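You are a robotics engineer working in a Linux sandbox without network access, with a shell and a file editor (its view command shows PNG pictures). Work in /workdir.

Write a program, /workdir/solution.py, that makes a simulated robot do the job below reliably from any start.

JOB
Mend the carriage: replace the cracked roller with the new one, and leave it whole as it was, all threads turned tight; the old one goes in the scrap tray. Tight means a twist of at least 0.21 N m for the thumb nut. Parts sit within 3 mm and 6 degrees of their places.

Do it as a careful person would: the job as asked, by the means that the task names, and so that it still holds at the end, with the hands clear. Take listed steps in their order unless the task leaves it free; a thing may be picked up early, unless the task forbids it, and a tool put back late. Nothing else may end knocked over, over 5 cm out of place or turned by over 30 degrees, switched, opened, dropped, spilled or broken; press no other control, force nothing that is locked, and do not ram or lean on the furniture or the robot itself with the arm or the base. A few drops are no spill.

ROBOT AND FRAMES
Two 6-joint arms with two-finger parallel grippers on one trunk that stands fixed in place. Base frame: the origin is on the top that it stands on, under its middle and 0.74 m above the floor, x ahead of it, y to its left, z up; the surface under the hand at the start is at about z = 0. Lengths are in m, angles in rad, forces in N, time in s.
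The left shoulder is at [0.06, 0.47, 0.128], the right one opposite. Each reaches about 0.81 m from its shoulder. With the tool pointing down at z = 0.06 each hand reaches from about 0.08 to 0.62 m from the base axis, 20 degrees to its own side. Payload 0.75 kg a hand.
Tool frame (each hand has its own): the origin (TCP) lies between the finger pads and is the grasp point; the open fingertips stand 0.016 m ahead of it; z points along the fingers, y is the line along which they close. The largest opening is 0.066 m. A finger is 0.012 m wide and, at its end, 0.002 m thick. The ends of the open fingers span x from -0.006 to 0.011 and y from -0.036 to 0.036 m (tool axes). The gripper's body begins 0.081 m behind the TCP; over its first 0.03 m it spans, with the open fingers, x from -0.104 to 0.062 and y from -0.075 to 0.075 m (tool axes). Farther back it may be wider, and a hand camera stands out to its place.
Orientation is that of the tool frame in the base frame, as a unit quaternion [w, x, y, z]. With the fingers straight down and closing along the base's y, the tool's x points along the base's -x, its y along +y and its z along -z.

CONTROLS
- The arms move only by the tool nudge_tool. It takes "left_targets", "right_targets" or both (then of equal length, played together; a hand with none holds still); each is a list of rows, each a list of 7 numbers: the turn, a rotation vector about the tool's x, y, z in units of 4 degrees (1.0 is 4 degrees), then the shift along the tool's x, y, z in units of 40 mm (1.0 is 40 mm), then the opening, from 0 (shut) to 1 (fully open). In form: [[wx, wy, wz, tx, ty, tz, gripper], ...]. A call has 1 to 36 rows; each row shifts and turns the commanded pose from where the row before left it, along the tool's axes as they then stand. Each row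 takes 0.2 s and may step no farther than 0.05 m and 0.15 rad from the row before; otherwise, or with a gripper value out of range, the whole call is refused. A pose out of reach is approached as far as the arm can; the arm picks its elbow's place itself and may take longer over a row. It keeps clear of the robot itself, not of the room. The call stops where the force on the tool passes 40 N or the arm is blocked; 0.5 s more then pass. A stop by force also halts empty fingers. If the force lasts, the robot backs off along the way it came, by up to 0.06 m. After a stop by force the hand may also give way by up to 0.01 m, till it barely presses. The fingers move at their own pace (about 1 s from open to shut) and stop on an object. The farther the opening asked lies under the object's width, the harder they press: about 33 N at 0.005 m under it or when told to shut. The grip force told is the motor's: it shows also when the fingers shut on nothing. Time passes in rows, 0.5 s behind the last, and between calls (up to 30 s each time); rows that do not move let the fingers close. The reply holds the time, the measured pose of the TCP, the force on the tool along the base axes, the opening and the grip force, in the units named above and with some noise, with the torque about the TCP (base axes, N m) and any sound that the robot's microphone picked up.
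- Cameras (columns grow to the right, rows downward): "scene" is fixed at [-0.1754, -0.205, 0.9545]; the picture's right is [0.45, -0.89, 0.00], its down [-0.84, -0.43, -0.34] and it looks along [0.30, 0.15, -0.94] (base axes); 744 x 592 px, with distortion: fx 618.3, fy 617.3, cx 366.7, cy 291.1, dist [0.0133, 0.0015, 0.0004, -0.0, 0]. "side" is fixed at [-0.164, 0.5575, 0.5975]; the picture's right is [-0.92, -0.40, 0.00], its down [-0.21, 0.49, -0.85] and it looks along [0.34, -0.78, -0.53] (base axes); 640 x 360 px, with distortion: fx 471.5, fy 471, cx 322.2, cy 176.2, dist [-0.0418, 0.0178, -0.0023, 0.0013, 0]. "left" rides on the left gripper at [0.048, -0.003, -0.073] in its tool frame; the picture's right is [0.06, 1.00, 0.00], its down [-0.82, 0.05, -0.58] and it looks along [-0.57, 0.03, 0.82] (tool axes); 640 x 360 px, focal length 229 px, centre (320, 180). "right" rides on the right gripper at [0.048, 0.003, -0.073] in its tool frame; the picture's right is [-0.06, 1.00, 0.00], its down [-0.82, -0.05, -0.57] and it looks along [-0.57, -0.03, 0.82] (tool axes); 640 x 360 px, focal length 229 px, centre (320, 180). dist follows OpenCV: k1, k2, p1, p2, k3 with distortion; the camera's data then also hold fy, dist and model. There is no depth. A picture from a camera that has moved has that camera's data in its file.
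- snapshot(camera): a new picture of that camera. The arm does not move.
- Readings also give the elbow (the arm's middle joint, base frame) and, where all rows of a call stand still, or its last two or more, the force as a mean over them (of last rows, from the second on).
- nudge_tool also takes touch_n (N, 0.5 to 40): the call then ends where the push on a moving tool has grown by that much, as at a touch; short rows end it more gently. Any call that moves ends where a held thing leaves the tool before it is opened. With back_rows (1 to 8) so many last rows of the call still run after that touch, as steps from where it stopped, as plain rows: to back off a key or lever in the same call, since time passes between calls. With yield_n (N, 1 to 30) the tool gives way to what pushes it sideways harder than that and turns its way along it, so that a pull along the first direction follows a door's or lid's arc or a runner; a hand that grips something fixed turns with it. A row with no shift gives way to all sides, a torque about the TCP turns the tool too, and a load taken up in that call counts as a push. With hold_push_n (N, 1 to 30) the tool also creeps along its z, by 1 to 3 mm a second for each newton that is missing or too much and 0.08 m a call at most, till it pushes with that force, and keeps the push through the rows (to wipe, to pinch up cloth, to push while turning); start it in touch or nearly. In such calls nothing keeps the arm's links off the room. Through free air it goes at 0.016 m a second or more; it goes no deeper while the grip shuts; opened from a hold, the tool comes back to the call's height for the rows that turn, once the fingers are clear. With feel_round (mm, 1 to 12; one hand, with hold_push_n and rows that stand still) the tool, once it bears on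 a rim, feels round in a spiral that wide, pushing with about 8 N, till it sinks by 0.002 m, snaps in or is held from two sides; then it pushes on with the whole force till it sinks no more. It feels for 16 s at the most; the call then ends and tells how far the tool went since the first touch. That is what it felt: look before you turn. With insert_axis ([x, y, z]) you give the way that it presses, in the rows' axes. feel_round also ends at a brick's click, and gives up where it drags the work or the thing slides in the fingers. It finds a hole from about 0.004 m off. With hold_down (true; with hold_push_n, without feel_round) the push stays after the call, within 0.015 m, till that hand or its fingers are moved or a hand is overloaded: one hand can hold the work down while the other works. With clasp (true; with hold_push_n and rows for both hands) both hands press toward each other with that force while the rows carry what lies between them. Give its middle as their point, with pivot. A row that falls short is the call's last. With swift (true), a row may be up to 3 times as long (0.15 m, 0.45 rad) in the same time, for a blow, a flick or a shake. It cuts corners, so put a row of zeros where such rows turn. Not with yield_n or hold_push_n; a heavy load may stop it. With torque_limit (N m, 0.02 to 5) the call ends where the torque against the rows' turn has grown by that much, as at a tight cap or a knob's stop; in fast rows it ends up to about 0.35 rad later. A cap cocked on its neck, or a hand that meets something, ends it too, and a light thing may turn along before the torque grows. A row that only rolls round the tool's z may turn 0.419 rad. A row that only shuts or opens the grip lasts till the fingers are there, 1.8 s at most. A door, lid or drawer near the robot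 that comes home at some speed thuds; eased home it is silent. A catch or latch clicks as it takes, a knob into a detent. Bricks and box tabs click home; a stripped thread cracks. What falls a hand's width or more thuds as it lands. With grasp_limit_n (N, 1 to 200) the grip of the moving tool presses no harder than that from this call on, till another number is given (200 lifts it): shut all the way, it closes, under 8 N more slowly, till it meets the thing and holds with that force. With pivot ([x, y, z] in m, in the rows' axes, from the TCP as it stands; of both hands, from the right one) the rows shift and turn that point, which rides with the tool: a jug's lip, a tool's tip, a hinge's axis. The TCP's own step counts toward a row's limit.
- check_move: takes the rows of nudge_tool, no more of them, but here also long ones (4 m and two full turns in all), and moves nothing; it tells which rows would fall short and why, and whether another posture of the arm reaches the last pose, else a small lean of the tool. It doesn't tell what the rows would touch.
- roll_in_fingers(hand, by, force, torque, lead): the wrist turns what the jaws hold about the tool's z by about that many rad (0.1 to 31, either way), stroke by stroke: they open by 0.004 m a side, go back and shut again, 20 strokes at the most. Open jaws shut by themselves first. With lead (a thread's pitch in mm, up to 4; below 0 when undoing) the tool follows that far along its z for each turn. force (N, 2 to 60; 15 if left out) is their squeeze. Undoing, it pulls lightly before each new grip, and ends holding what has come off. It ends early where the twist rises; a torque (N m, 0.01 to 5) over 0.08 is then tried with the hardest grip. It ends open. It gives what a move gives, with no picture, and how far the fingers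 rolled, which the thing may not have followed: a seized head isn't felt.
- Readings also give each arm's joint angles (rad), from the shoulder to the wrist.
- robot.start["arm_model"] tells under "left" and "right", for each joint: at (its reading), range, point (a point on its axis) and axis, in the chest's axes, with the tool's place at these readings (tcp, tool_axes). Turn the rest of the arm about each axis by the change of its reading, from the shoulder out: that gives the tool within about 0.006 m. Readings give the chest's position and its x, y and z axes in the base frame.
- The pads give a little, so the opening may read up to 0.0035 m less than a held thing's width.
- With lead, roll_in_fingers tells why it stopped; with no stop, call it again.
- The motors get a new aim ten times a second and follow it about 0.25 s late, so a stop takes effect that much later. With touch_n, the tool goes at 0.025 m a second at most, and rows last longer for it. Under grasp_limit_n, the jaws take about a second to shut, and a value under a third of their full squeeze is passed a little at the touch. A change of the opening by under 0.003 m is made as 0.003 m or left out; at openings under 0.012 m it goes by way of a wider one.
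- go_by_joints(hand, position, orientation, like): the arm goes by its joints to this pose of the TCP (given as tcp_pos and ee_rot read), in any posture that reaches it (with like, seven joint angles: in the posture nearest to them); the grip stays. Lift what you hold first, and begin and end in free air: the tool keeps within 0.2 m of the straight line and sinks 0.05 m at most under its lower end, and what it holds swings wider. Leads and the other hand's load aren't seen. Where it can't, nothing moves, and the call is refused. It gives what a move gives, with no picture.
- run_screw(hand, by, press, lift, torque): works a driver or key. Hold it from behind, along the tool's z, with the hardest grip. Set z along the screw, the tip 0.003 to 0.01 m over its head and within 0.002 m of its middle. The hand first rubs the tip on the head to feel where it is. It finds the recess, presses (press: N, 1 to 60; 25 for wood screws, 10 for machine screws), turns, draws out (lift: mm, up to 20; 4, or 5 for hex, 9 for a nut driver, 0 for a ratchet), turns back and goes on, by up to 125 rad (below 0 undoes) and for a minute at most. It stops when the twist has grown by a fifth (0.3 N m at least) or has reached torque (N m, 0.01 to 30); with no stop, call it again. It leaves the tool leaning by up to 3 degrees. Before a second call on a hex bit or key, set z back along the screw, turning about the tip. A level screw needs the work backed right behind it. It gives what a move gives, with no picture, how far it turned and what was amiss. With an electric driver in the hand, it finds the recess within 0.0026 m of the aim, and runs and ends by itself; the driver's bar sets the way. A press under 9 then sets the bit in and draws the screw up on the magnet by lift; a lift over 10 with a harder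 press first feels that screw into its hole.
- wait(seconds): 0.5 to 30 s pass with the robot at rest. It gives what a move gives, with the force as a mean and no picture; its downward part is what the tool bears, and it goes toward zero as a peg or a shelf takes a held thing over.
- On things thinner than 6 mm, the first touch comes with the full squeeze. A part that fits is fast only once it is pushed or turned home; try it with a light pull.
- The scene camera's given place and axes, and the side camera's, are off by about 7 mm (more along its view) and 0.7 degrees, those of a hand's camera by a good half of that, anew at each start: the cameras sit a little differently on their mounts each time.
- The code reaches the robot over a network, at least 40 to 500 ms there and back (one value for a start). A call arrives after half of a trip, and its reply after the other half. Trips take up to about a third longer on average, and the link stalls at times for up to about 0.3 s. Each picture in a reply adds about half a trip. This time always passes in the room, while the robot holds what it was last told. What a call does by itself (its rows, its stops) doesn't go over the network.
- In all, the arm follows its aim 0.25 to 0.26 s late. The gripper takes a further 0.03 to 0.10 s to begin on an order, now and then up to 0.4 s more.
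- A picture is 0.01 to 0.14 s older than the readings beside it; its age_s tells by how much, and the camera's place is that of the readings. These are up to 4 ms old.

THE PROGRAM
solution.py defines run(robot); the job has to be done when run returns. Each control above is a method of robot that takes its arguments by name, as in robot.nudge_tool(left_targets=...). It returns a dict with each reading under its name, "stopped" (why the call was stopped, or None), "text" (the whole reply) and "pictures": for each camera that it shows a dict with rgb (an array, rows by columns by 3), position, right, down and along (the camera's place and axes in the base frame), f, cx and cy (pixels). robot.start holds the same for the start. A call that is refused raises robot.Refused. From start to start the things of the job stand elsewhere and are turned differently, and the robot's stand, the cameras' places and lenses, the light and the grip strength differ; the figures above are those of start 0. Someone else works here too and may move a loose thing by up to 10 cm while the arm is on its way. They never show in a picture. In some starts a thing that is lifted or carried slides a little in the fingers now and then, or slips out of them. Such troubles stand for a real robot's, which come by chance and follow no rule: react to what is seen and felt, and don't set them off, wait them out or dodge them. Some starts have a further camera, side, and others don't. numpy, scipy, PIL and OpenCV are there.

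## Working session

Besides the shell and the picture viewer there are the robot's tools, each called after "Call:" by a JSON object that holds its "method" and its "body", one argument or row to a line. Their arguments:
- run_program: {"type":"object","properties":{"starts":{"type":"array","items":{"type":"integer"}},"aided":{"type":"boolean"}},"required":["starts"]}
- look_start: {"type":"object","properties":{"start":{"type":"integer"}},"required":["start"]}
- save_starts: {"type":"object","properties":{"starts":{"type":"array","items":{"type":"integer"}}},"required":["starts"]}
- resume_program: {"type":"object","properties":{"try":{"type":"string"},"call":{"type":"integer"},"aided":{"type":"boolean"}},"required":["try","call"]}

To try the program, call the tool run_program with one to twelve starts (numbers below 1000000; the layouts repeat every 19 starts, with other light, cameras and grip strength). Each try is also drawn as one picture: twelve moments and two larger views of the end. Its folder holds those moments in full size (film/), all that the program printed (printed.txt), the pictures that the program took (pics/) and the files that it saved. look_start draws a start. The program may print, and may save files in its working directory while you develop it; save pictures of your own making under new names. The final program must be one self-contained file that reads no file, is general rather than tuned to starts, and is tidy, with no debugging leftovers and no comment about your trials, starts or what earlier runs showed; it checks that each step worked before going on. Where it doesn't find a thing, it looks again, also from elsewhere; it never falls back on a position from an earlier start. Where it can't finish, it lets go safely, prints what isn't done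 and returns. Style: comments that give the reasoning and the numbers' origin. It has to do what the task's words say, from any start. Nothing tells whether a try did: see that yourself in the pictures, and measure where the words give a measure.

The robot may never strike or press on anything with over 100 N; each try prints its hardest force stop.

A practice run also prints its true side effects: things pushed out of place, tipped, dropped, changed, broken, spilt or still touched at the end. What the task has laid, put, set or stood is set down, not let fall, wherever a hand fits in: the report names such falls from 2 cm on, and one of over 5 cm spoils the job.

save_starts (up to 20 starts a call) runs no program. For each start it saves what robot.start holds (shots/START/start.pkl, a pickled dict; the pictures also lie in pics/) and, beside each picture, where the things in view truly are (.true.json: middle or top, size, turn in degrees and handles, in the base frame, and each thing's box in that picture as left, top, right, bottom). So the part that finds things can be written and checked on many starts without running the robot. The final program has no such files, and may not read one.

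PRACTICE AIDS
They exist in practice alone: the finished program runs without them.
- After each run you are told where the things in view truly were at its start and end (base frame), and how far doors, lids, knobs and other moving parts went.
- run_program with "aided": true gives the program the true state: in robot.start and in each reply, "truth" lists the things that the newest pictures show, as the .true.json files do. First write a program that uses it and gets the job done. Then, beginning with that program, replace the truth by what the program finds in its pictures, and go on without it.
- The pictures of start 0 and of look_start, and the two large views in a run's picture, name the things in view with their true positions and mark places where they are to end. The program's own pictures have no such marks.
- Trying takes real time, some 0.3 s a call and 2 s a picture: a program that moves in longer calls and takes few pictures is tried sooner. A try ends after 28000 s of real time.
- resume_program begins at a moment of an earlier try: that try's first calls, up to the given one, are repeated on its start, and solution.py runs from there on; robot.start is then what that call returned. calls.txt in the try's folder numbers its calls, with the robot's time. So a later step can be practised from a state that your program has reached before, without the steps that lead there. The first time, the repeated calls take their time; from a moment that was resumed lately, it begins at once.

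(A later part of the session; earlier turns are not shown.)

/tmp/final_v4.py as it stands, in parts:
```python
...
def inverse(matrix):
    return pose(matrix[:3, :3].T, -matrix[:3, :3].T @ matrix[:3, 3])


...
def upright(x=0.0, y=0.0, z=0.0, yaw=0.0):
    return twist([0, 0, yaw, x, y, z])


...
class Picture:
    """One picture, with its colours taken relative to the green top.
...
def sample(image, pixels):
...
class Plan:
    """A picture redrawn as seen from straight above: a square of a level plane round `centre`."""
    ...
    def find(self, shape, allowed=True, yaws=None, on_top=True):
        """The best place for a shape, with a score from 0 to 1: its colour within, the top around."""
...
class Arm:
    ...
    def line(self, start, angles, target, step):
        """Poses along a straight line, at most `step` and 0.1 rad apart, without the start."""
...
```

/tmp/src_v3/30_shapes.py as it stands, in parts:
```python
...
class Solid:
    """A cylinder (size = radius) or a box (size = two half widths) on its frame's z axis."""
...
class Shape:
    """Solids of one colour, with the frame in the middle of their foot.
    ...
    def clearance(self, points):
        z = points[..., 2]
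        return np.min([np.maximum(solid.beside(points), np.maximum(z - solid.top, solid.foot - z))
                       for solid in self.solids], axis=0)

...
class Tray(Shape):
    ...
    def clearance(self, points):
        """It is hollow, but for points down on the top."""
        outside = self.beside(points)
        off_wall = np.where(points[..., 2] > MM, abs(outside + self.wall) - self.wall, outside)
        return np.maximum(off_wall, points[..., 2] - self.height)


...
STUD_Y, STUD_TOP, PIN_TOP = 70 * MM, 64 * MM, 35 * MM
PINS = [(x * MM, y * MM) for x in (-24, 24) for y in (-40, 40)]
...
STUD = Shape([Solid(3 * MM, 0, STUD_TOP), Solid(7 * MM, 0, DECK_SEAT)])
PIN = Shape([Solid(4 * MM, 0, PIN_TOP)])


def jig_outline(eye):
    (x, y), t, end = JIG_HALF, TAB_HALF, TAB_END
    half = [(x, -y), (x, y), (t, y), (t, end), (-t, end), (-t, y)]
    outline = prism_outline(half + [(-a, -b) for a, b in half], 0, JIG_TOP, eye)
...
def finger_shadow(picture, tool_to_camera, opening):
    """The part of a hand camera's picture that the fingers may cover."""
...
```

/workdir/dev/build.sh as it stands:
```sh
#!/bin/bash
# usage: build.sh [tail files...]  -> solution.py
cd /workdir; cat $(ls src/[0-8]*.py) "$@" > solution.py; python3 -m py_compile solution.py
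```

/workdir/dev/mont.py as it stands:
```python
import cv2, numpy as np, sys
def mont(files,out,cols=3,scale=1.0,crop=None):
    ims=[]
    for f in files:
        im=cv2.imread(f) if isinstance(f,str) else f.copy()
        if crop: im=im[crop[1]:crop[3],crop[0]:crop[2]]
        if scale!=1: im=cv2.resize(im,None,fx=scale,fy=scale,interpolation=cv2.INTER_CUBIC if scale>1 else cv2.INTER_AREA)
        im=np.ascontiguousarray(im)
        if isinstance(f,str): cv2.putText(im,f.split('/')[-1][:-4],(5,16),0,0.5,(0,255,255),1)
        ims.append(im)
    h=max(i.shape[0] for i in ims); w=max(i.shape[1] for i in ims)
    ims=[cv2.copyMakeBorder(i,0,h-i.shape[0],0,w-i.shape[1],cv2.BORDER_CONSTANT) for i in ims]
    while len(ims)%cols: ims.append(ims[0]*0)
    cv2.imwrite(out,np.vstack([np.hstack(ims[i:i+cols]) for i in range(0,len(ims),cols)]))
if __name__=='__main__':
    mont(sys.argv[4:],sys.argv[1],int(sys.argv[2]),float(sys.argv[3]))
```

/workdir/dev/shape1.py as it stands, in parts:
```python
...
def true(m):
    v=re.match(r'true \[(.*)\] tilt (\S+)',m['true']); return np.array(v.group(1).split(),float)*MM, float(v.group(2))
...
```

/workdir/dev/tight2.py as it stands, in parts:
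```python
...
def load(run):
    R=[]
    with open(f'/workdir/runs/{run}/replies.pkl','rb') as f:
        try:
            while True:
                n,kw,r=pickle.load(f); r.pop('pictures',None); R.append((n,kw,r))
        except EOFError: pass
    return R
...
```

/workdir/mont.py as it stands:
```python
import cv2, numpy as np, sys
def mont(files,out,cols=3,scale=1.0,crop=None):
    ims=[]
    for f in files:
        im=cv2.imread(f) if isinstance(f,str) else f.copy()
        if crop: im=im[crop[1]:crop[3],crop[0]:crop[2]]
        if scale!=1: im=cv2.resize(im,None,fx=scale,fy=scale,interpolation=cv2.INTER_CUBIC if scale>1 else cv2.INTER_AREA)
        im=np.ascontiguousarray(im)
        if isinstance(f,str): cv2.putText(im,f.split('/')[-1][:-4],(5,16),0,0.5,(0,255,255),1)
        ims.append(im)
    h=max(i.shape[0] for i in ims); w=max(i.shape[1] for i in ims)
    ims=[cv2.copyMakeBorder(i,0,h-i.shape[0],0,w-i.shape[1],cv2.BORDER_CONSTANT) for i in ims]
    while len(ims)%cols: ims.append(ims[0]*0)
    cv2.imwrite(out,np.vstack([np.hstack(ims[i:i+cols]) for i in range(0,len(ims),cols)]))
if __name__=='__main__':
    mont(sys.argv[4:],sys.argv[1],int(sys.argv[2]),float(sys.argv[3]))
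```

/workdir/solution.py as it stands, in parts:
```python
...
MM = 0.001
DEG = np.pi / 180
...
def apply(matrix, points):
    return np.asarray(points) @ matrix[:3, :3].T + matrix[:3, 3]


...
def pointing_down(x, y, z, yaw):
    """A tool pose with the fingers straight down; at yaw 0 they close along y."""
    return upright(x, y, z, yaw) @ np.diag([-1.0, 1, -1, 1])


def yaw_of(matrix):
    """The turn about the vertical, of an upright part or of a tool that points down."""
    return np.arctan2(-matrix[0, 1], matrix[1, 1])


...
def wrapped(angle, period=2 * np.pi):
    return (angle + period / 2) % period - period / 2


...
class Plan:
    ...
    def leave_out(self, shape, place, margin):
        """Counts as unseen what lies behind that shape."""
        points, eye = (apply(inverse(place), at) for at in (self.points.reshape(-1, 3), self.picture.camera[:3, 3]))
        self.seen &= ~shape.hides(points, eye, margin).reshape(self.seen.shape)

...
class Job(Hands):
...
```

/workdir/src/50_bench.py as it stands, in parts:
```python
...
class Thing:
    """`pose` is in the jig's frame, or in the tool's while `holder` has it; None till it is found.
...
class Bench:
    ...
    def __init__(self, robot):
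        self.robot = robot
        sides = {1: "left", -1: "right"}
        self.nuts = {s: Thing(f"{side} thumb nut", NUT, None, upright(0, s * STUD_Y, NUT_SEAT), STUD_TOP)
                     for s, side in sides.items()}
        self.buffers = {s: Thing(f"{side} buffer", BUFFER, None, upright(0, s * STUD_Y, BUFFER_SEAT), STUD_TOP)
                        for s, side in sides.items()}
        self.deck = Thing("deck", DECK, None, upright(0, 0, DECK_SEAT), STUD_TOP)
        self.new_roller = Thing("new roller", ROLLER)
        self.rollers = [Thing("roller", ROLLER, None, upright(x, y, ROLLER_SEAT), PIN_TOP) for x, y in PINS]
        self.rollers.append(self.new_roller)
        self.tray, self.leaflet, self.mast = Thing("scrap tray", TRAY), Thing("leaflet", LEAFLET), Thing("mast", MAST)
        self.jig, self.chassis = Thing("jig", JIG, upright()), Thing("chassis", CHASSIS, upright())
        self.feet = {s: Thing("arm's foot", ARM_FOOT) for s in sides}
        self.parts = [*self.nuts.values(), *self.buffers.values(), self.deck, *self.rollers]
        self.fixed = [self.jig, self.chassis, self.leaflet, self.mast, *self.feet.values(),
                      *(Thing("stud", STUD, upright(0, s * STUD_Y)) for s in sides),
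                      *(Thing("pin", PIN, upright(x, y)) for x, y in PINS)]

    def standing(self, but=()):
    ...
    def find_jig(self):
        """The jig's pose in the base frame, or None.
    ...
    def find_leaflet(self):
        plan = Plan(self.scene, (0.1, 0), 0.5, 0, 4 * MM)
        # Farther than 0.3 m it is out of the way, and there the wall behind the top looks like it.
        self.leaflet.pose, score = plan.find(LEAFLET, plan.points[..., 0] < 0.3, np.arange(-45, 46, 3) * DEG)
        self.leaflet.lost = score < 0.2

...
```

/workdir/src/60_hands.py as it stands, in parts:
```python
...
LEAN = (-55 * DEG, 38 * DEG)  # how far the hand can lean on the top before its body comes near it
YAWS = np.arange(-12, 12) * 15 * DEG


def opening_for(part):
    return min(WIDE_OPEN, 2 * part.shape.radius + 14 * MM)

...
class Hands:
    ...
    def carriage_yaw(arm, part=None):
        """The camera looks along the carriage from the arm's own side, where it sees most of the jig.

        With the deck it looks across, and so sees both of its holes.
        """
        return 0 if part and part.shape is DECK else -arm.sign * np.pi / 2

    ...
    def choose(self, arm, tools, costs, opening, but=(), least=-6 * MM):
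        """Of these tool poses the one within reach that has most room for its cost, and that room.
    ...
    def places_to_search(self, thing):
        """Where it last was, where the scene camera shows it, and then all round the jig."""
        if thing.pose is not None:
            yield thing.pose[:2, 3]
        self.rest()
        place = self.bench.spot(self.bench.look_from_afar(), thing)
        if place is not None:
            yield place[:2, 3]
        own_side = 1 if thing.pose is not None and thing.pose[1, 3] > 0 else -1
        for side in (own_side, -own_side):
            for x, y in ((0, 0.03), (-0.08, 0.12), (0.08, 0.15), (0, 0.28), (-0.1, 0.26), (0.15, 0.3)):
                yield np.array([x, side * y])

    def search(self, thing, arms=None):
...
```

View /tmp/m289.png

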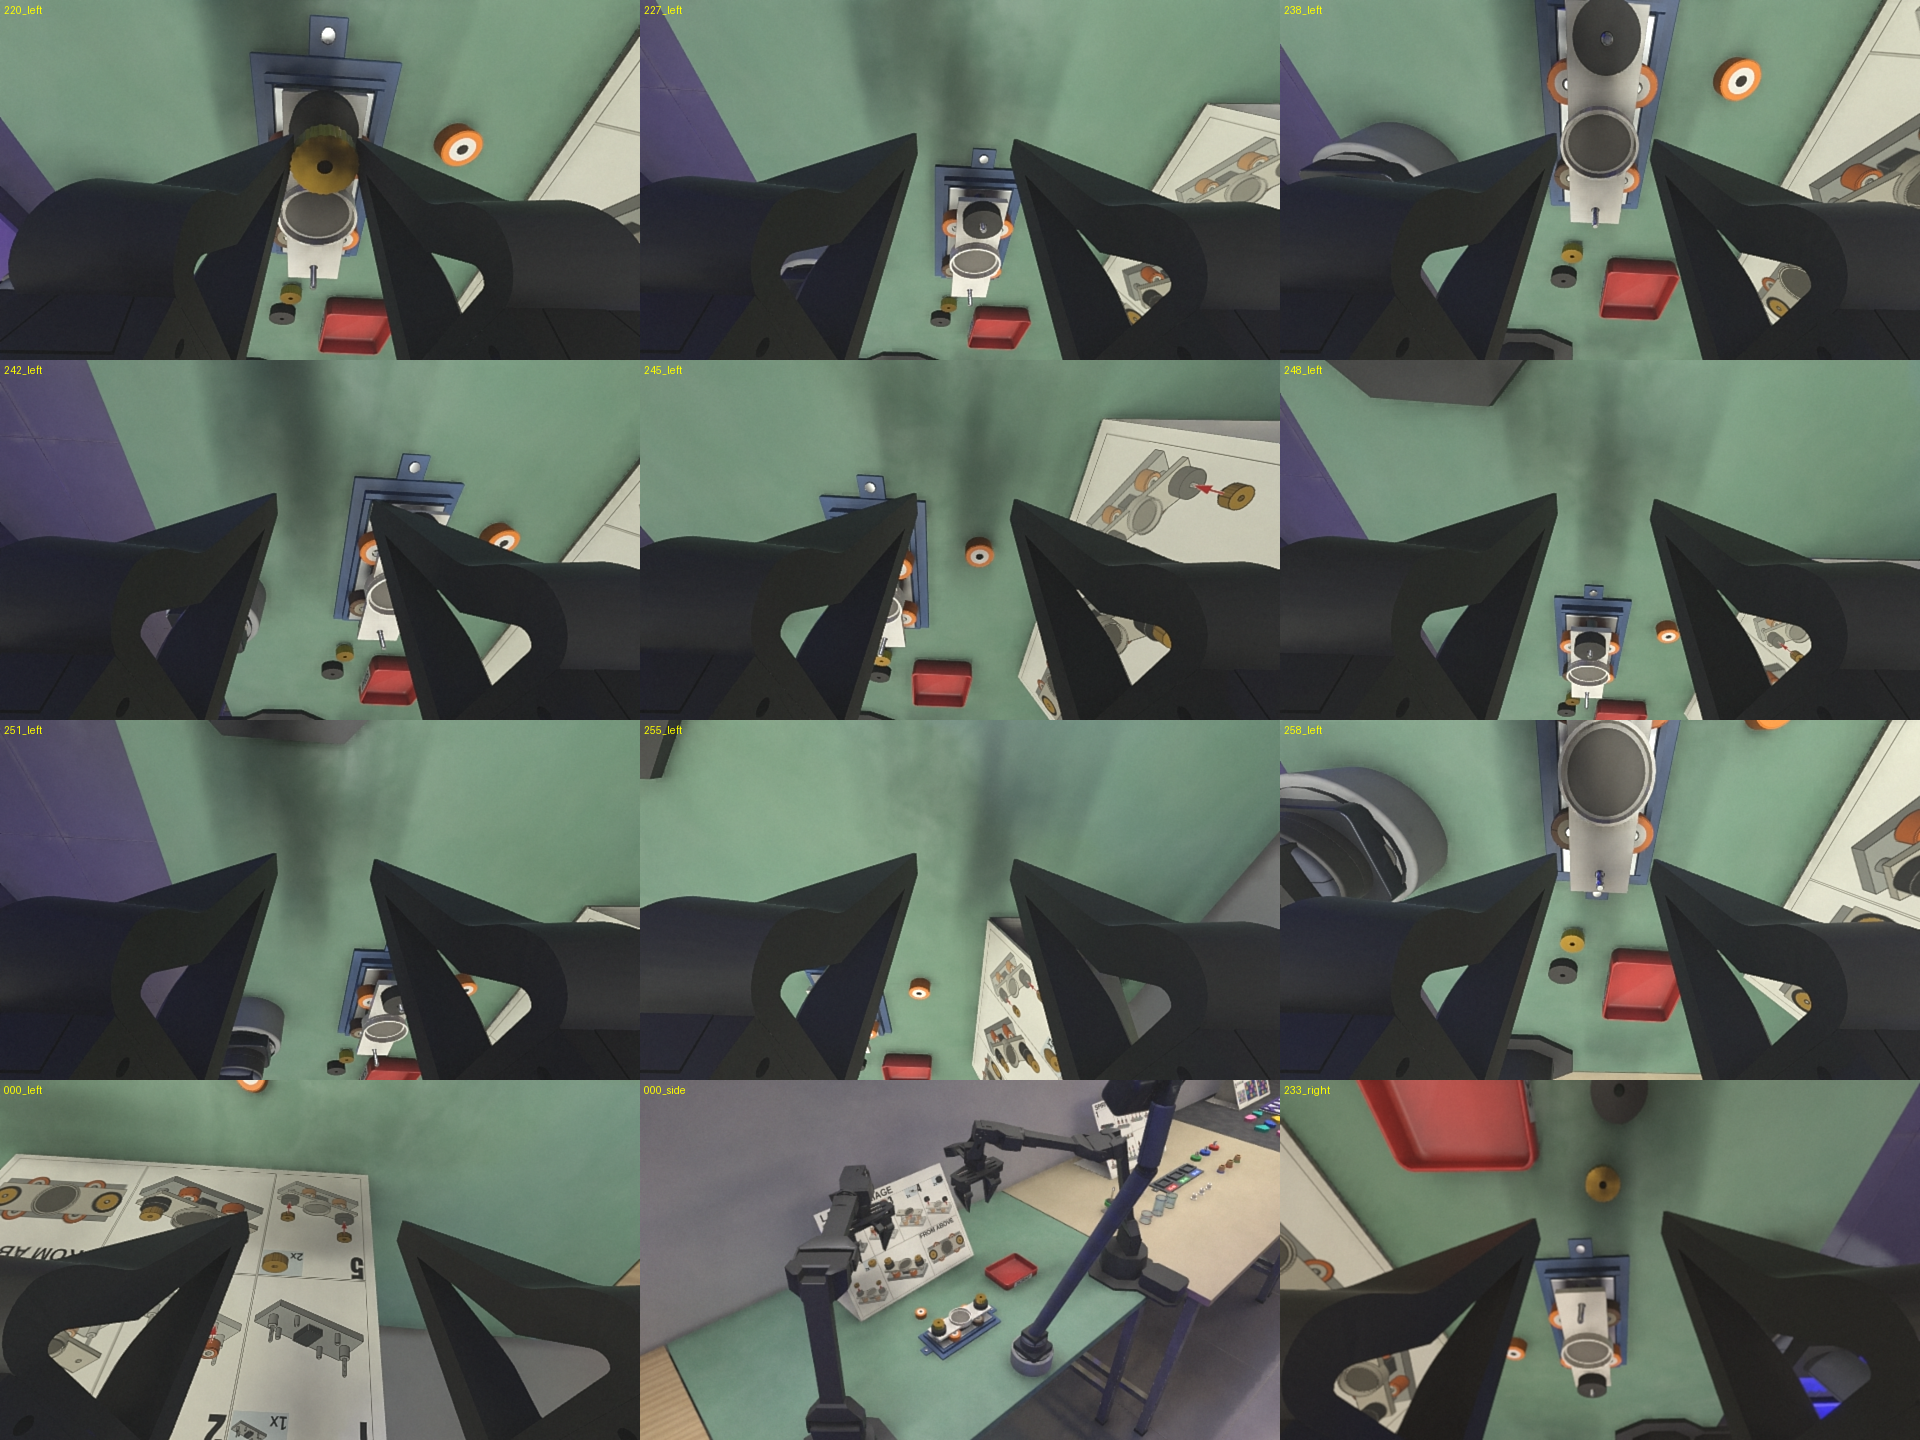

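```bash
cd /workdir; ls runs/023_start208 ; cat runs/023_start208/printed.txt; tail -5 runs/023_start208/log.txt 2>/dev/null; ls runs | grep 208; cat dev/rep.py; cat dev/fake.py | head -60
```

```text
calls.txt
film
film.png
pics
printed.txt
solution.py
the right thumb nut slipped out of the fingers; trying again
the right arm was stopped: right hand out of reach, approached as far as the arm can; trying again
the right thumb nut is not where it was; trying again
the right thumb nut is not where it was; trying again
the right thumb nut is not where it was; trying again
the right thumb nut is not where it was; trying again
the right thumb nut is not where it was; trying again
the right thumb nut is not where it was; trying again
the right thumb nut is not where it was; trying again
the right thumb nut is not where it was; trying again
the right thumb nut is not where it was; trying again
the right thumb nut is not where it was; trying again
the right thumb nut is not where it was; trying again
the right thumb nut is not where it was; trying again
the right thumb nut is not where it was; trying again
the right thumb nut is not where it was; trying again
the right thumb nut is not where it was; trying again
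the right thumb nut is not where it was; trying again
the right thumb nut is not where it was; trying again
the right thumb nut is not where it was; trying again
Not done: taking off the right thumb nut and buffer, and all that follows; the right thumb nut got away too often.
023_start208
024_start208
import pickle,cv2,numpy as np,sys
sys.path.insert(0,'/workdir')
from mont import mont
def load(run):
    R=[]
    with open(f'/workdir/runs/{run}/replies.pkl','rb') as f:
        try:
            while 1: R.append(pickle.load(f))
        except EOFError: pass
    return R
def im(R,n,g=0.7):
    p=list(R[n][2]['pictures'].values())[0]['rgb']; return (255*(p[...,::-1]/255.)**g).astype(np.uint8)
import sys, os, pickle, io, contextlib, time, traceback
sys.path.insert(0,'/workdir')
import solution as S
from solution import *
S.LOG=False
os.makedirs('/tmp/fake',exist_ok=True); os.chdir('/tmp/fake')
class Fake:
    class Refused(Exception): pass
    def __init__(self, n):
        self.start=pickle.load(open(f'/workdir/shots/{n}/start.pkl','rb')); self.t=0
        self.k={s:Arm(self,s) for s in ('left','right')}
        self.q={s:a.angles.copy() for s,a in self.k.items()}; self.cmd={s:self.k[s].forward(self.q[s]) for s in self.k}
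        self.a={s:self.q[s].copy() for s in self.k}; self.open={s:0.066 for s in self.k}; self.width=0; self.least={}
    def reply(self):
        r={'t':self.t,'stopped':None,'text':''}
        for s in self.k:
            T=self.k[s].forward(self.a[s]); x,y,z,w=Rotation.from_matrix(T[:3,:3]).as_quat()
            r.update({s+'_tcp_pos':T[:3,3].copy(),s+'_ee_rot':[w,x,y,z],s+'_joint angles':np.insert(self.a[s],2,0),s+'_opening':self.open[s],s+'_contact_force':[0,0,0],s+'_torque':[0,0,0.4],s+'_grasp_force':0})
        return r
    def nudge_tool(self,**kw):
        for s in self.k:
            rows=kw.get(s+'_targets')
            if rows is None: continue
            assert 1<=len(rows)<=36,len(rows)
            for row in rows:
                w=np.array(row[:3])*4*DEG; v=np.array(row[3:6])*0.04
                assert np.linalg.norm(v)<=0.05 and np.linalg.norm(w)<=(0.419 if not np.any(row[:2]) else 0.15) and 0<=row[6]<=1,row
                self.cmd[s]=self.cmd[s]@twist(np.r_[w,v]); self.open[s]=max(row[6]*0.066,self.width if row[6]==0 else 0)
                self.q[s]=self.k[s].backward(self.cmd[s],self.q[s]); self.t+=0.2; self.a[s]=np.clip(self.a[s],self.q[s]-FRICTION,self.q[s]+FRICTION)
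                L=self.k[s].limits; assert (self.q[s]>L[:,0]).all() and (self.q[s]<L[:,1]).all(),self.q[s]
                if any(row[3:6]) or any(row[:3]): monitor(self,s)
        self.t+=0.7; r=self.reply()
        if 'torque_limit' in kw and min(n.pose[2,3] for n in S.JOB.bench.nuts.values() if n.pose[1,3]*(1 if 'left_targets' in kw else -1)>0)<0.0571: r['stopped']='twist'
        return r
    def roll_in_fingers(self,**kw): r=self.reply(); r['stopped']='twist'; return r
    def wait(self,**kw): return self.reply()
    def snapshot(self,camera):
        p=dict(self.start['pictures'][camera])
        if camera in self.k:
            C=self.k[camera].forward(self.a[camera])@self.k[camera].stated_mount; p.update(right=C[:3,0],down=C[:3,1],along=C[:3,2],position=C[:3,3])
        return {'pictures':{camera:p}}
class F: share=0.9; count=100; state=np.zeros(6); spread=np.eye(6)*1e-8
def measure(self,picture,part,guess,*a,**k): f=F(); f.pose=guess; return f
def locate(self,picture,part,*a): part.lost=False; return True
Bench.place_camera=lambda *a:True; Bench.measure=measure; Bench.locate=locate; Arm.calibrate_mount=lambda *a:True; Bench.measure_load=lambda *a:None; Bench.is_bare=lambda *a:True; Bench.lies_on=lambda *a:True; Bench.measure_on_post=lambda self,p,part: measure(self,p,part,part.pose)
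Job.find_cracked_roller=lambda self,*a:self.bench.rollers[0]
exec(open('/workdir/dev/fake_extra.py').read())
shut=Job.shut_on
def shut_on(self,arm,part,*a,**k): fake.width=2*part.shape.radius-0.001; return shut(arm,part,*a,**k)
Job.shut_on=shut_on
for n in map(int,sys.argv[1:]):
    RNG=np.random.default_rng([n,SEED]); fake=Fake(n); out=io.StringIO(); t0=time.time()
    with contextlib.redirect_stdout(out): S.run(fake)
    L=out.getvalue().splitlines(); open(f'/tmp/fake/{n}_{SEED}.txt','w').write(out.getvalue())
    print(n,SEED,L[-1][:170].split(' sim')[0],' '.join(f'{k}{v*1000:.0f}@{c}' for k,(v,c) in fake.least.items() if v<0.005),[l[:70] for l in L if 'trying again' in l][:3],flush=True)
```

```bash
cd /workdir; cat > /tmp/topmap.py <<'E'
import sys, json, glob, numpy as np, cv2
from PIL import Image
sys.path.insert(0,'/workdir')
import importlib.util
spec=importlib.util.spec_from_file_location('S','/tmp/final_v4.py'); S=importlib.util.module_from_spec(spec); spec.loader.exec_module(S)
out=[]
for run,jig in (('033_start289/pics/000_side',(0.19,0.06)),('032_start281/pics/004_scene',None),('032_start278/pics/004_scene',None),('032_start283/pics/004_scene',None)):
    f='runs/'+run
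    d=json.load(open(f+'.json')); d['rgb']=np.array(Image.open(f+'.png').convert('RGB'))
    p=S.Picture(d); p.camera=p.given_pose
    j,sc=S.Plan(p,(0.25,0),0.4,S.JIG_TOP,0.004).find(S.JIG); print(run,j[:2,3],sc)
    if jig: j=S.upright(*jig)
    p.camera=S.inverse(j)@p.given_pose
    pl=S.Plan(p,(0,0),1.0,0,0.002)
    im=S.sample(p.rgb,pl.pixels)*pl.seen[...,None]
    im=np.ascontiguousarray(im[::-1,::-1].astype(np.uint8))
    for k in range(0,1001,50):
        cv2.line(im,(k,0),(k,1000),(255,255,0) if k%250==0 else (90,90,90),1); cv2.line(im,(0,k),(1000,k),(255,255,0) if k%250==0 else (90,90,90),1)
    out.append(im[200:700])
Image.fromarray(np.vstack([np.hstack(out[:2]),np.hstack(out[2:])])).save('/tmp/topmap.png')
E
python3 /tmp/topmap.py
```

```text
033_start289/pics/000_side [0.186 0.068] 0.64288706
032_start281/pics/004_scene [ 0.194 -0.04 ] 1.0335071
032_start278/pics/004_scene [0.134 0.024] 1.0388505
032_start283/pics/004_scene [ 0.142 -0.044] 0.9454083
```

View /tmp/topmap.png

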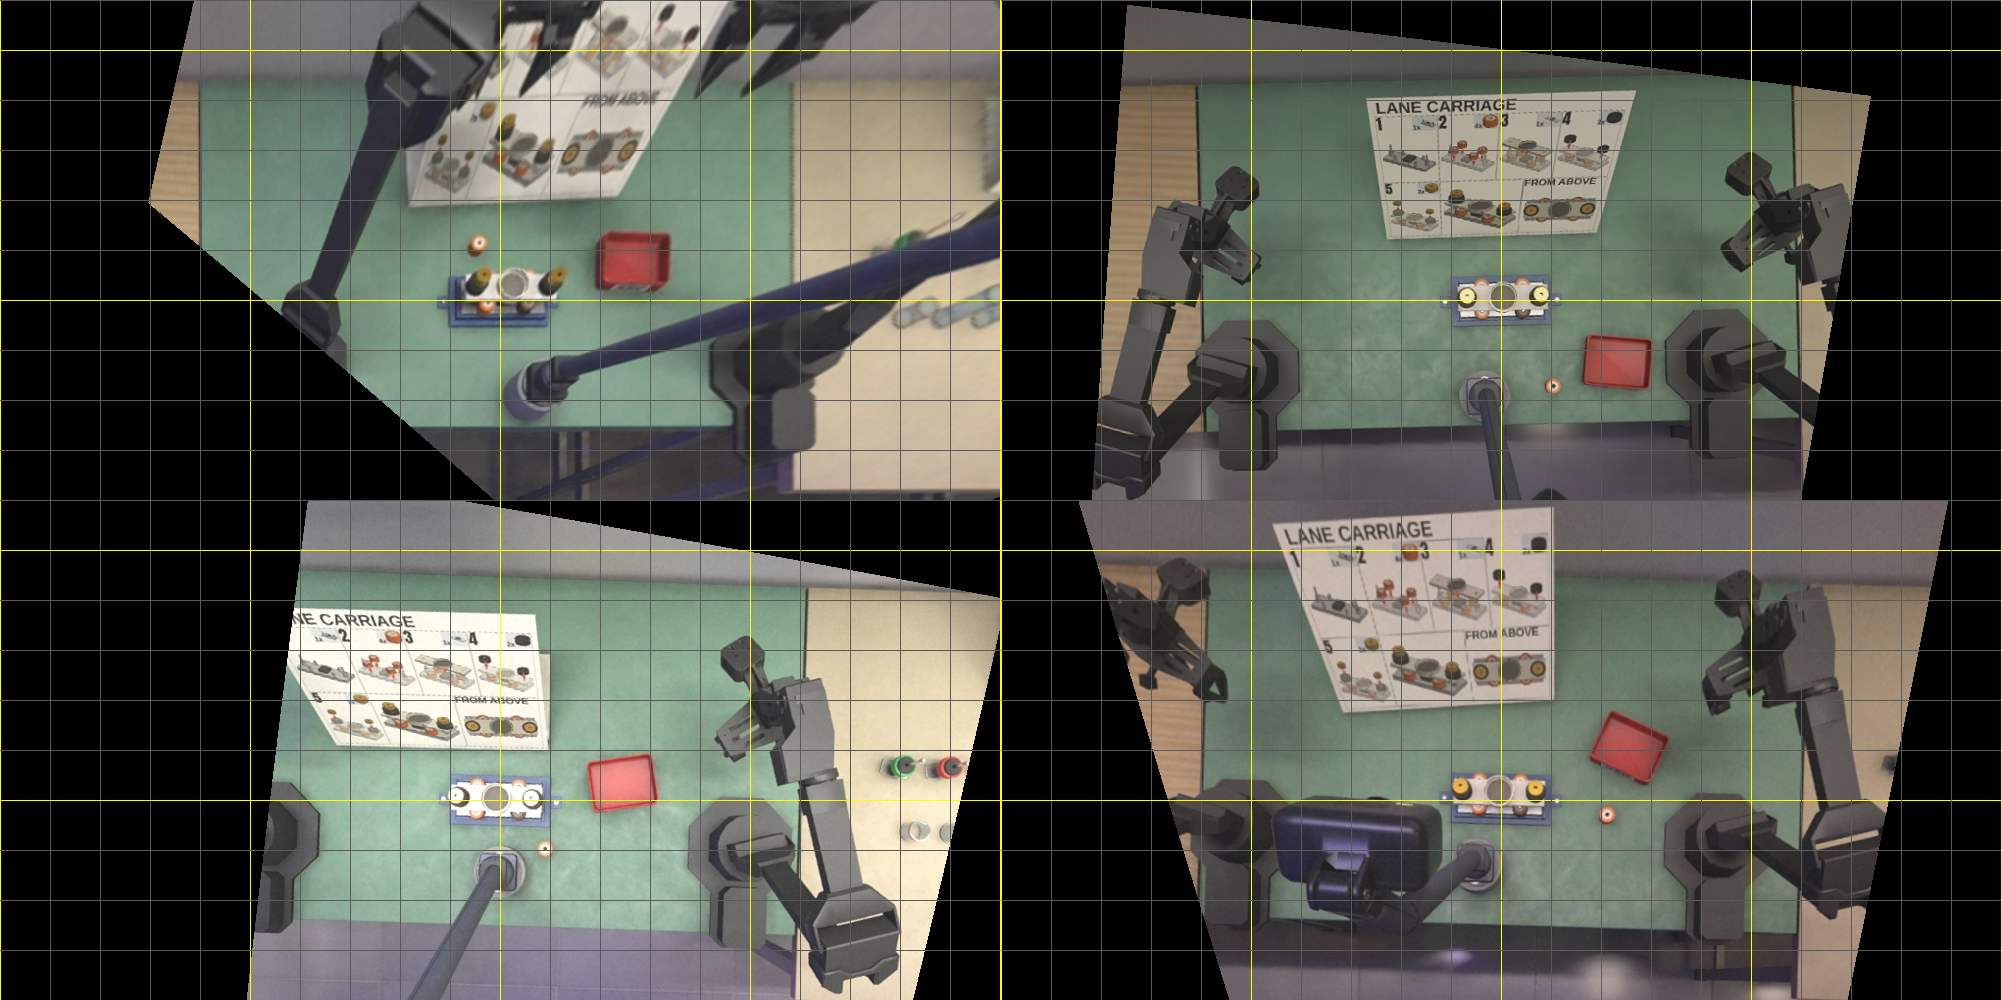

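```bash
cd /workdir; cp -r src /tmp/src_v4; python3 - <<'E'
import re
def sub(f,a,b):
    s=open(f).read(); assert s.count(a)==1,(f,a,s.count(a)); open(f,'w').write(s.replace(a,b))
sub('src/30_shapes.py','''PIN = Shape([Solid(4 * MM, 0, PIN_TOP)])
''','''PIN = Shape([Solid(4 * MM, 0, PIN_TOP)])
# The jig is bolted to a top that reaches 0.44 m ahead of it, to a wall, and 0.6 m to each side.
# Other benches follow there, with things up to 0.1 m tall from 0.75 m on. The hands keep off both.
SURROUNDINGS = [(Shape([Solid((0.1, 1.0), 0, 1.0)]), upright(x=0.53)),
                *((Shape([Solid((0.5, 0.2), 0, 0.14)]), upright(y=y)) for y in (-0.91, 0.91))]
''')
sub('src/50_bench.py','''                      *(Thing("pin", PIN, upright(x, y)) for x, y in PINS)]
''','''                      *(Thing("pin", PIN, upright(x, y)) for x, y in PINS),
                      *(Thing("surroundings", shape, place) for shape, place in SURROUNDINGS)]
''')
sub('src/60_hands.py','''        """Where it last was, where the scene camera shows it, and then all round the jig."""
''','''        """Where it last was, where the scene camera shows it, all round the jig, and then out to the top's ends.

        A ring that lands on its side can roll that far.
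        """
''')
sub('src/60_hands.py','''        for side in (own_side, -own_side):
            for x, y in ((0, 0.03), (-0.08, 0.12), (0.08, 0.15), (0, 0.28), (-0.1, 0.26), (0.15, 0.3)):
                yield np.array([x, side * y])
''','''        for views in (NEAR_VIEWS, FAR_VIEWS):
            for side in (own_side, -own_side):
                yield from np.multiply(views, (1, side))
''')
sub('src/60_hands.py','''YAWS = np.arange(-12, 12) * 15 * DEG
''','''YAWS = np.arange(-12, 12) * 15 * DEG
# Points (x, y) over which a hand searches. Past its fingers it sees a strip about 0.13 m deep.
NEAR_VIEWS = [(0, 0.03), (-0.08, 0.12), (0.08, 0.15), (0, 0.28), (-0.1, 0.26), (0.15, 0.3)]
FAR_VIEWS = [(0.08, 0.42), (0.1, 0.55), (0.28, 0.55), (0.28, 0.42)]
''')
E
dev/build.sh; cp solution.py /tmp/cand.py
cat > /tmp/cover.py <<'E'
import sys, pickle, importlib.util, numpy as np, cv2
from PIL import Image
spec=importlib.util.spec_from_file_location('S','/tmp/cand.py'); S=importlib.util.module_from_spec(spec); spec.loader.exec_module(S)
class R:
    def __init__(s,n): s.start=pickle.load(open(f'/workdir/shots/{n}/start.pkl','rb'))
    def snapshot(s,camera): return s.start
tiles=[]
for n in map(int,sys.argv[1:]):
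    r=R(n); J=S.Job(r); b=J.bench
    import json
    T=json.load(open(f'/workdir/shots/{n}/pics/000_scene.true.json')); T=T if isinstance(T,list) else T.get('things',T)
    jig=b.find_jig()
    if jig is None: print(n,'no jig'); continue
    b.find_leaflet()
    for a in J.arms.values(): a.state[6:10]=*jig[:2,3],0,S.yaw_of(jig)
    tot=0; miss=[]
    for side in (1,-1):
        for x,y in S.NEAR_VIEWS+S.FAR_VIEWS:
            pt=np.array([x,side*y]); views=[S.pointing_down(*pt,0.13,yaw) for yaw in S.YAWS]
            for arm in (J.arms[side],J.arms[-side]):
                v,_=J.choose(arm,views,2*S.MM*abs(S.wrapped(S.YAWS-J.carriage_yaw(arm))),S.WIDE_OPEN,least=3*S.MM)
                if v is not None: break
            if v is None: miss.append((x,side*y)); continue
            p=S.Picture(r.start['pictures'][arm.side]); p.hidden=S.finger_shadow(p,S.inverse(arm.mount),S.WIDE_OPEN); p.camera=v@arm.mount
            pl=S.Plan(p,(0,0),0.7,0.01,0.005)
            if not b.leaflet.lost: pl.leave_out(S.LEAFLET,b.leaflet.pose,0.015)
            seen=cv2.erode(pl.seen.astype(np.uint8),np.ones((7,7)))*(np.linalg.norm(pl.points[...,:2]-pt,axis=-1)<0.25)
            tot=tot+seen
    print(n,jig[:2,3].round(2),'leaflet lost',b.leaflet.lost,'missed views',miss)
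    P=pl.points; top=(P[...,0]>-0.25)&(P[...,0]<0.44)&(abs(P[...,1])<0.61)
    im=np.zeros(P.shape,np.uint8); im[top]=(160,0,0); im[...,1]=np.clip(tot*110,0,255); im[tot>0,0]=0; im[~top,2]=120
    for t in [b.leaflet,b.mast,b.jig,*b.feet.values()]:
        if not t.lost: im[t.shape.clearance(S.apply(S.inverse(t.pose),P*(1,1,0.3)))<0]=(200,200,200)
    tiles.append(cv2.resize(im[::-1,::-1][40:200],None,fx=2,fy=2,interpolation=cv2.INTER_NEAREST))
while len(tiles)%3: tiles.append(tiles[0]*0)
Image.fromarray(np.vstack([np.hstack(tiles[i:i+3]) for i in range(0,len(tiles),3)])).save('/tmp/cover.png')
E
ls shots | head -70 | tr '\n' ' '; python3 /tmp/cover.py 0 1 2 3 4 5 6 7 8 9 12 15
```

```text
0 1 10 100 101 102 103 104 105 106 107 108 109 11 110 111 112 113 114 115 116 117 118 119 12 120 121 122 123 124 125 126 127 128 129 13 130 131 132 133 134 135 136 137 138 139 14 15 16 17 18 2 3 4 5 6 7 8 9 0 [0.2  0.06] leaflet lost False missed views [(0.15, -0.3)]
1 [0.21 0.06] leaflet lost False missed views [(0.15, 0.3)]
2 [0.17 0.06] leaflet lost False missed views []
3 [0.19 0.05] leaflet lost False missed views []
4 [0.2  0.07] leaflet lost False missed views []
5 [ 0.18 -0.01] leaflet lost False missed views [(0.08, 0.15)]
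6 [ 0.2  -0.05] leaflet lost False missed views []
7 [0.18 0.06] leaflet lost False missed views [(0.15, 0.3)]
8 [0.17 0.06] leaflet lost False missed views [(0.15, 0.3)]
9 [0.18 0.02] leaflet lost False missed views []
12 [0.14 0.01] leaflet lost False missed views [(0.15, 0.3)]
15 [ 0.2  -0.04] leaflet lost False missed views []
```

Call:
{"method": "save_starts", "body": {
  "starts": [289]
}}

```text
shots/289: start.pkl, pics/000_scene.true.json, pics/000_right.true.json, pics/000_left.true.json, pics/000_side.true.json
```

View /tmp/cover.png

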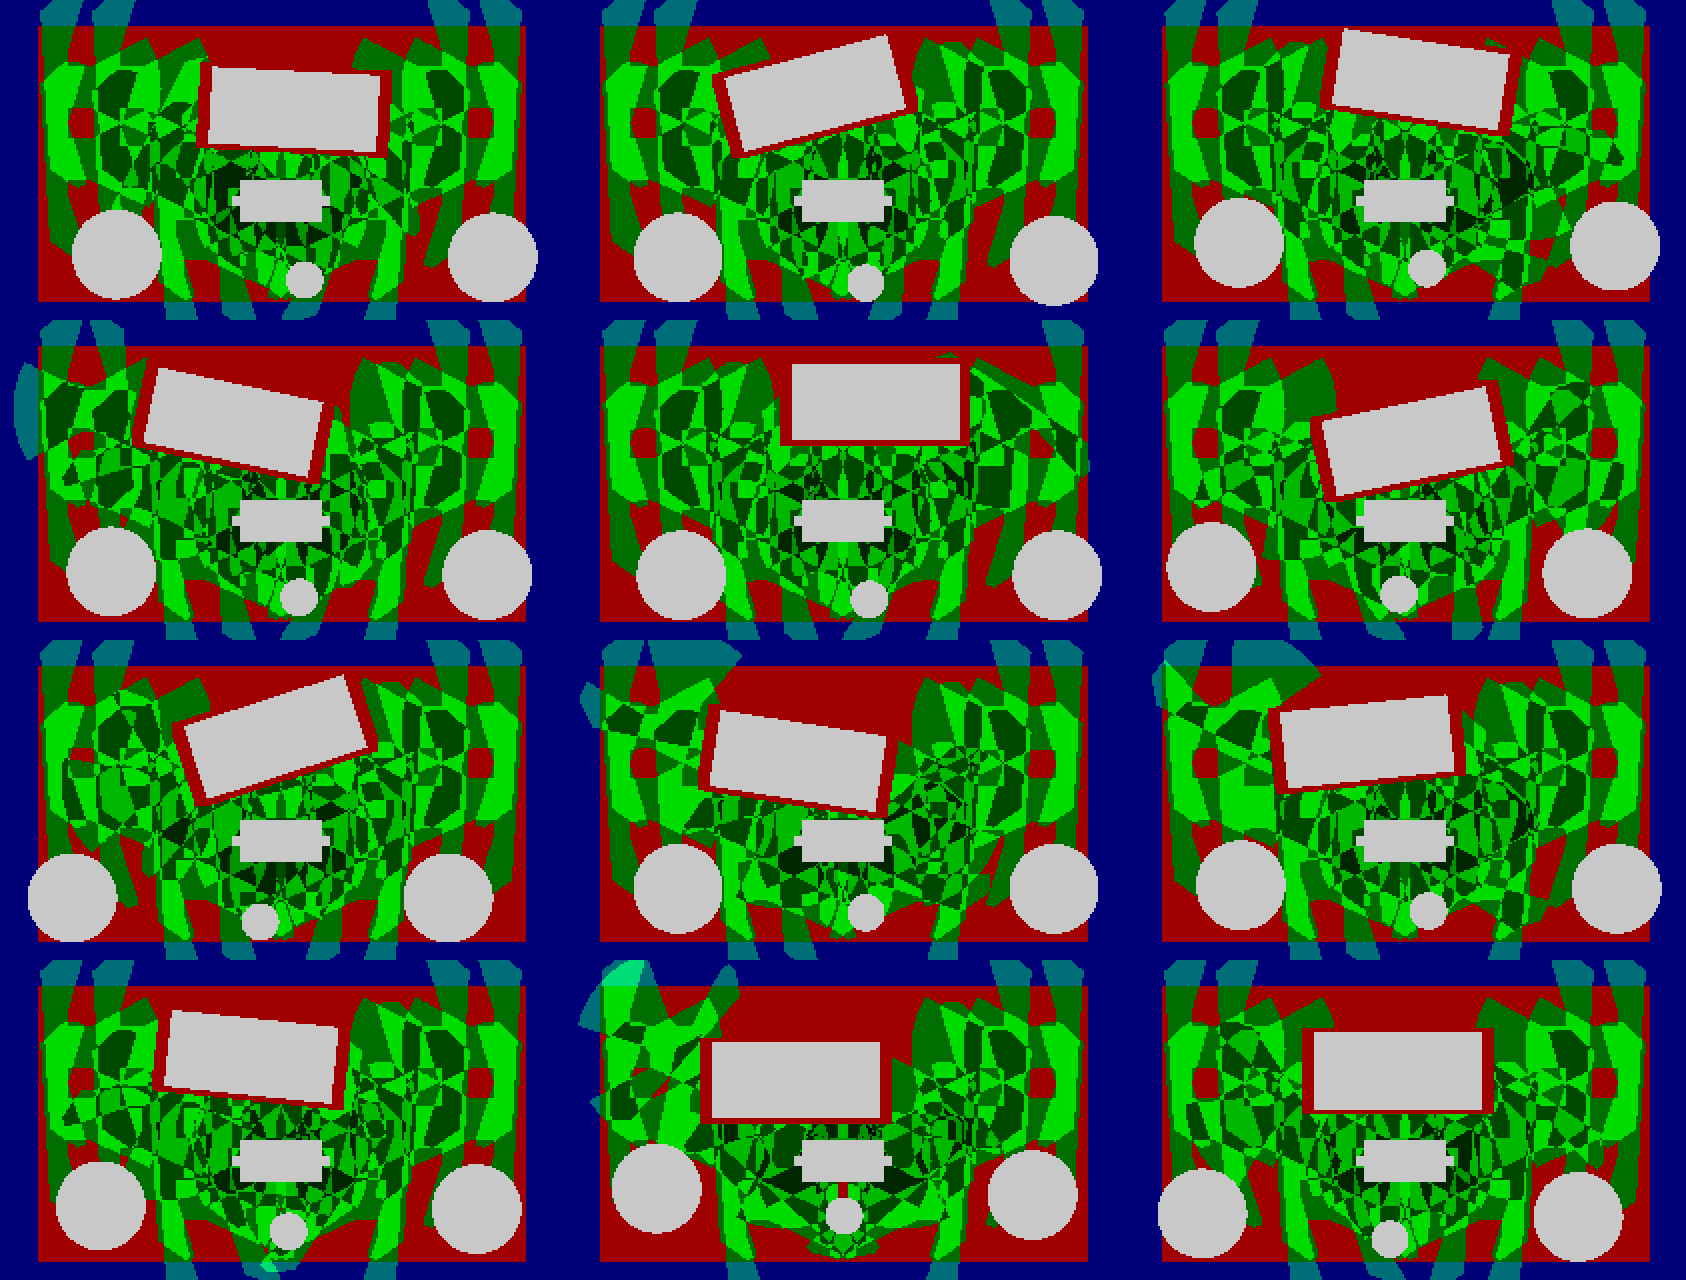

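```bash
cd /workdir; python3 - <<'E'
def sub(f,a,b):
    s=open(f).read(); assert s.count(a)==1,(f,a,s.count(a)); open(f,'w').write(s.replace(a,b))
sub('src/60_hands.py','''# Points (x, y) over which a hand searches. Past its fingers it sees a strip about 0.13 m deep.
''','''# Points (x, y) over which a hand searches. Past its fingers it sees a whole ring in a strip 0.07 m deep.
''')
sub('src/60_hands.py','''FAR_VIEWS = [(0.08, 0.42), (0.1, 0.55), (0.28, 0.55), (0.28, 0.42)]
''','''FAR_VIEWS = [(0.05, 0.34), (0.16, 0.4), (0.16, 0.46), (0.16, 0.52), (0.16, 0.59), (0.3, 0.56), (0.3, 0.36)]
''')
E
dev/build.sh; cp solution.py /tmp/cand.py; sed -i 's/tot\*110,0,255/np.minimum(tot,2)*110,0,255/' /tmp/cover.py; python3 /tmp/cover.py 0 1 2 3 4 5 6 7 8 9 12 15
```

```text
0 [0.2  0.06] leaflet lost False missed views [(0.15, -0.3)]
1 [0.21 0.06] leaflet lost False missed views [(0.15, 0.3)]
2 [0.17 0.06] leaflet lost False missed views []
3 [0.19 0.05] leaflet lost False missed views [(0.3, 0.36)]
4 [0.2  0.07] leaflet lost False missed views [(0.3, -0.36)]
5 [ 0.18 -0.01] leaflet lost False missed views [(0.08, 0.15)]
6 [ 0.2  -0.05] leaflet lost False missed views []
7 [0.18 0.06] leaflet lost False missed views [(0.15, 0.3), (0.3, 0.36)]
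8 [0.17 0.06] leaflet lost False missed views [(0.15, 0.3)]
9 [0.18 0.02] leaflet lost False missed views [(0.3, 0.36)]
12 [0.14 0.01] leaflet lost False missed views [(0.15, 0.3), (0.16, 0.4)]
15 [ 0.2  -0.04] leaflet lost False missed views []
```

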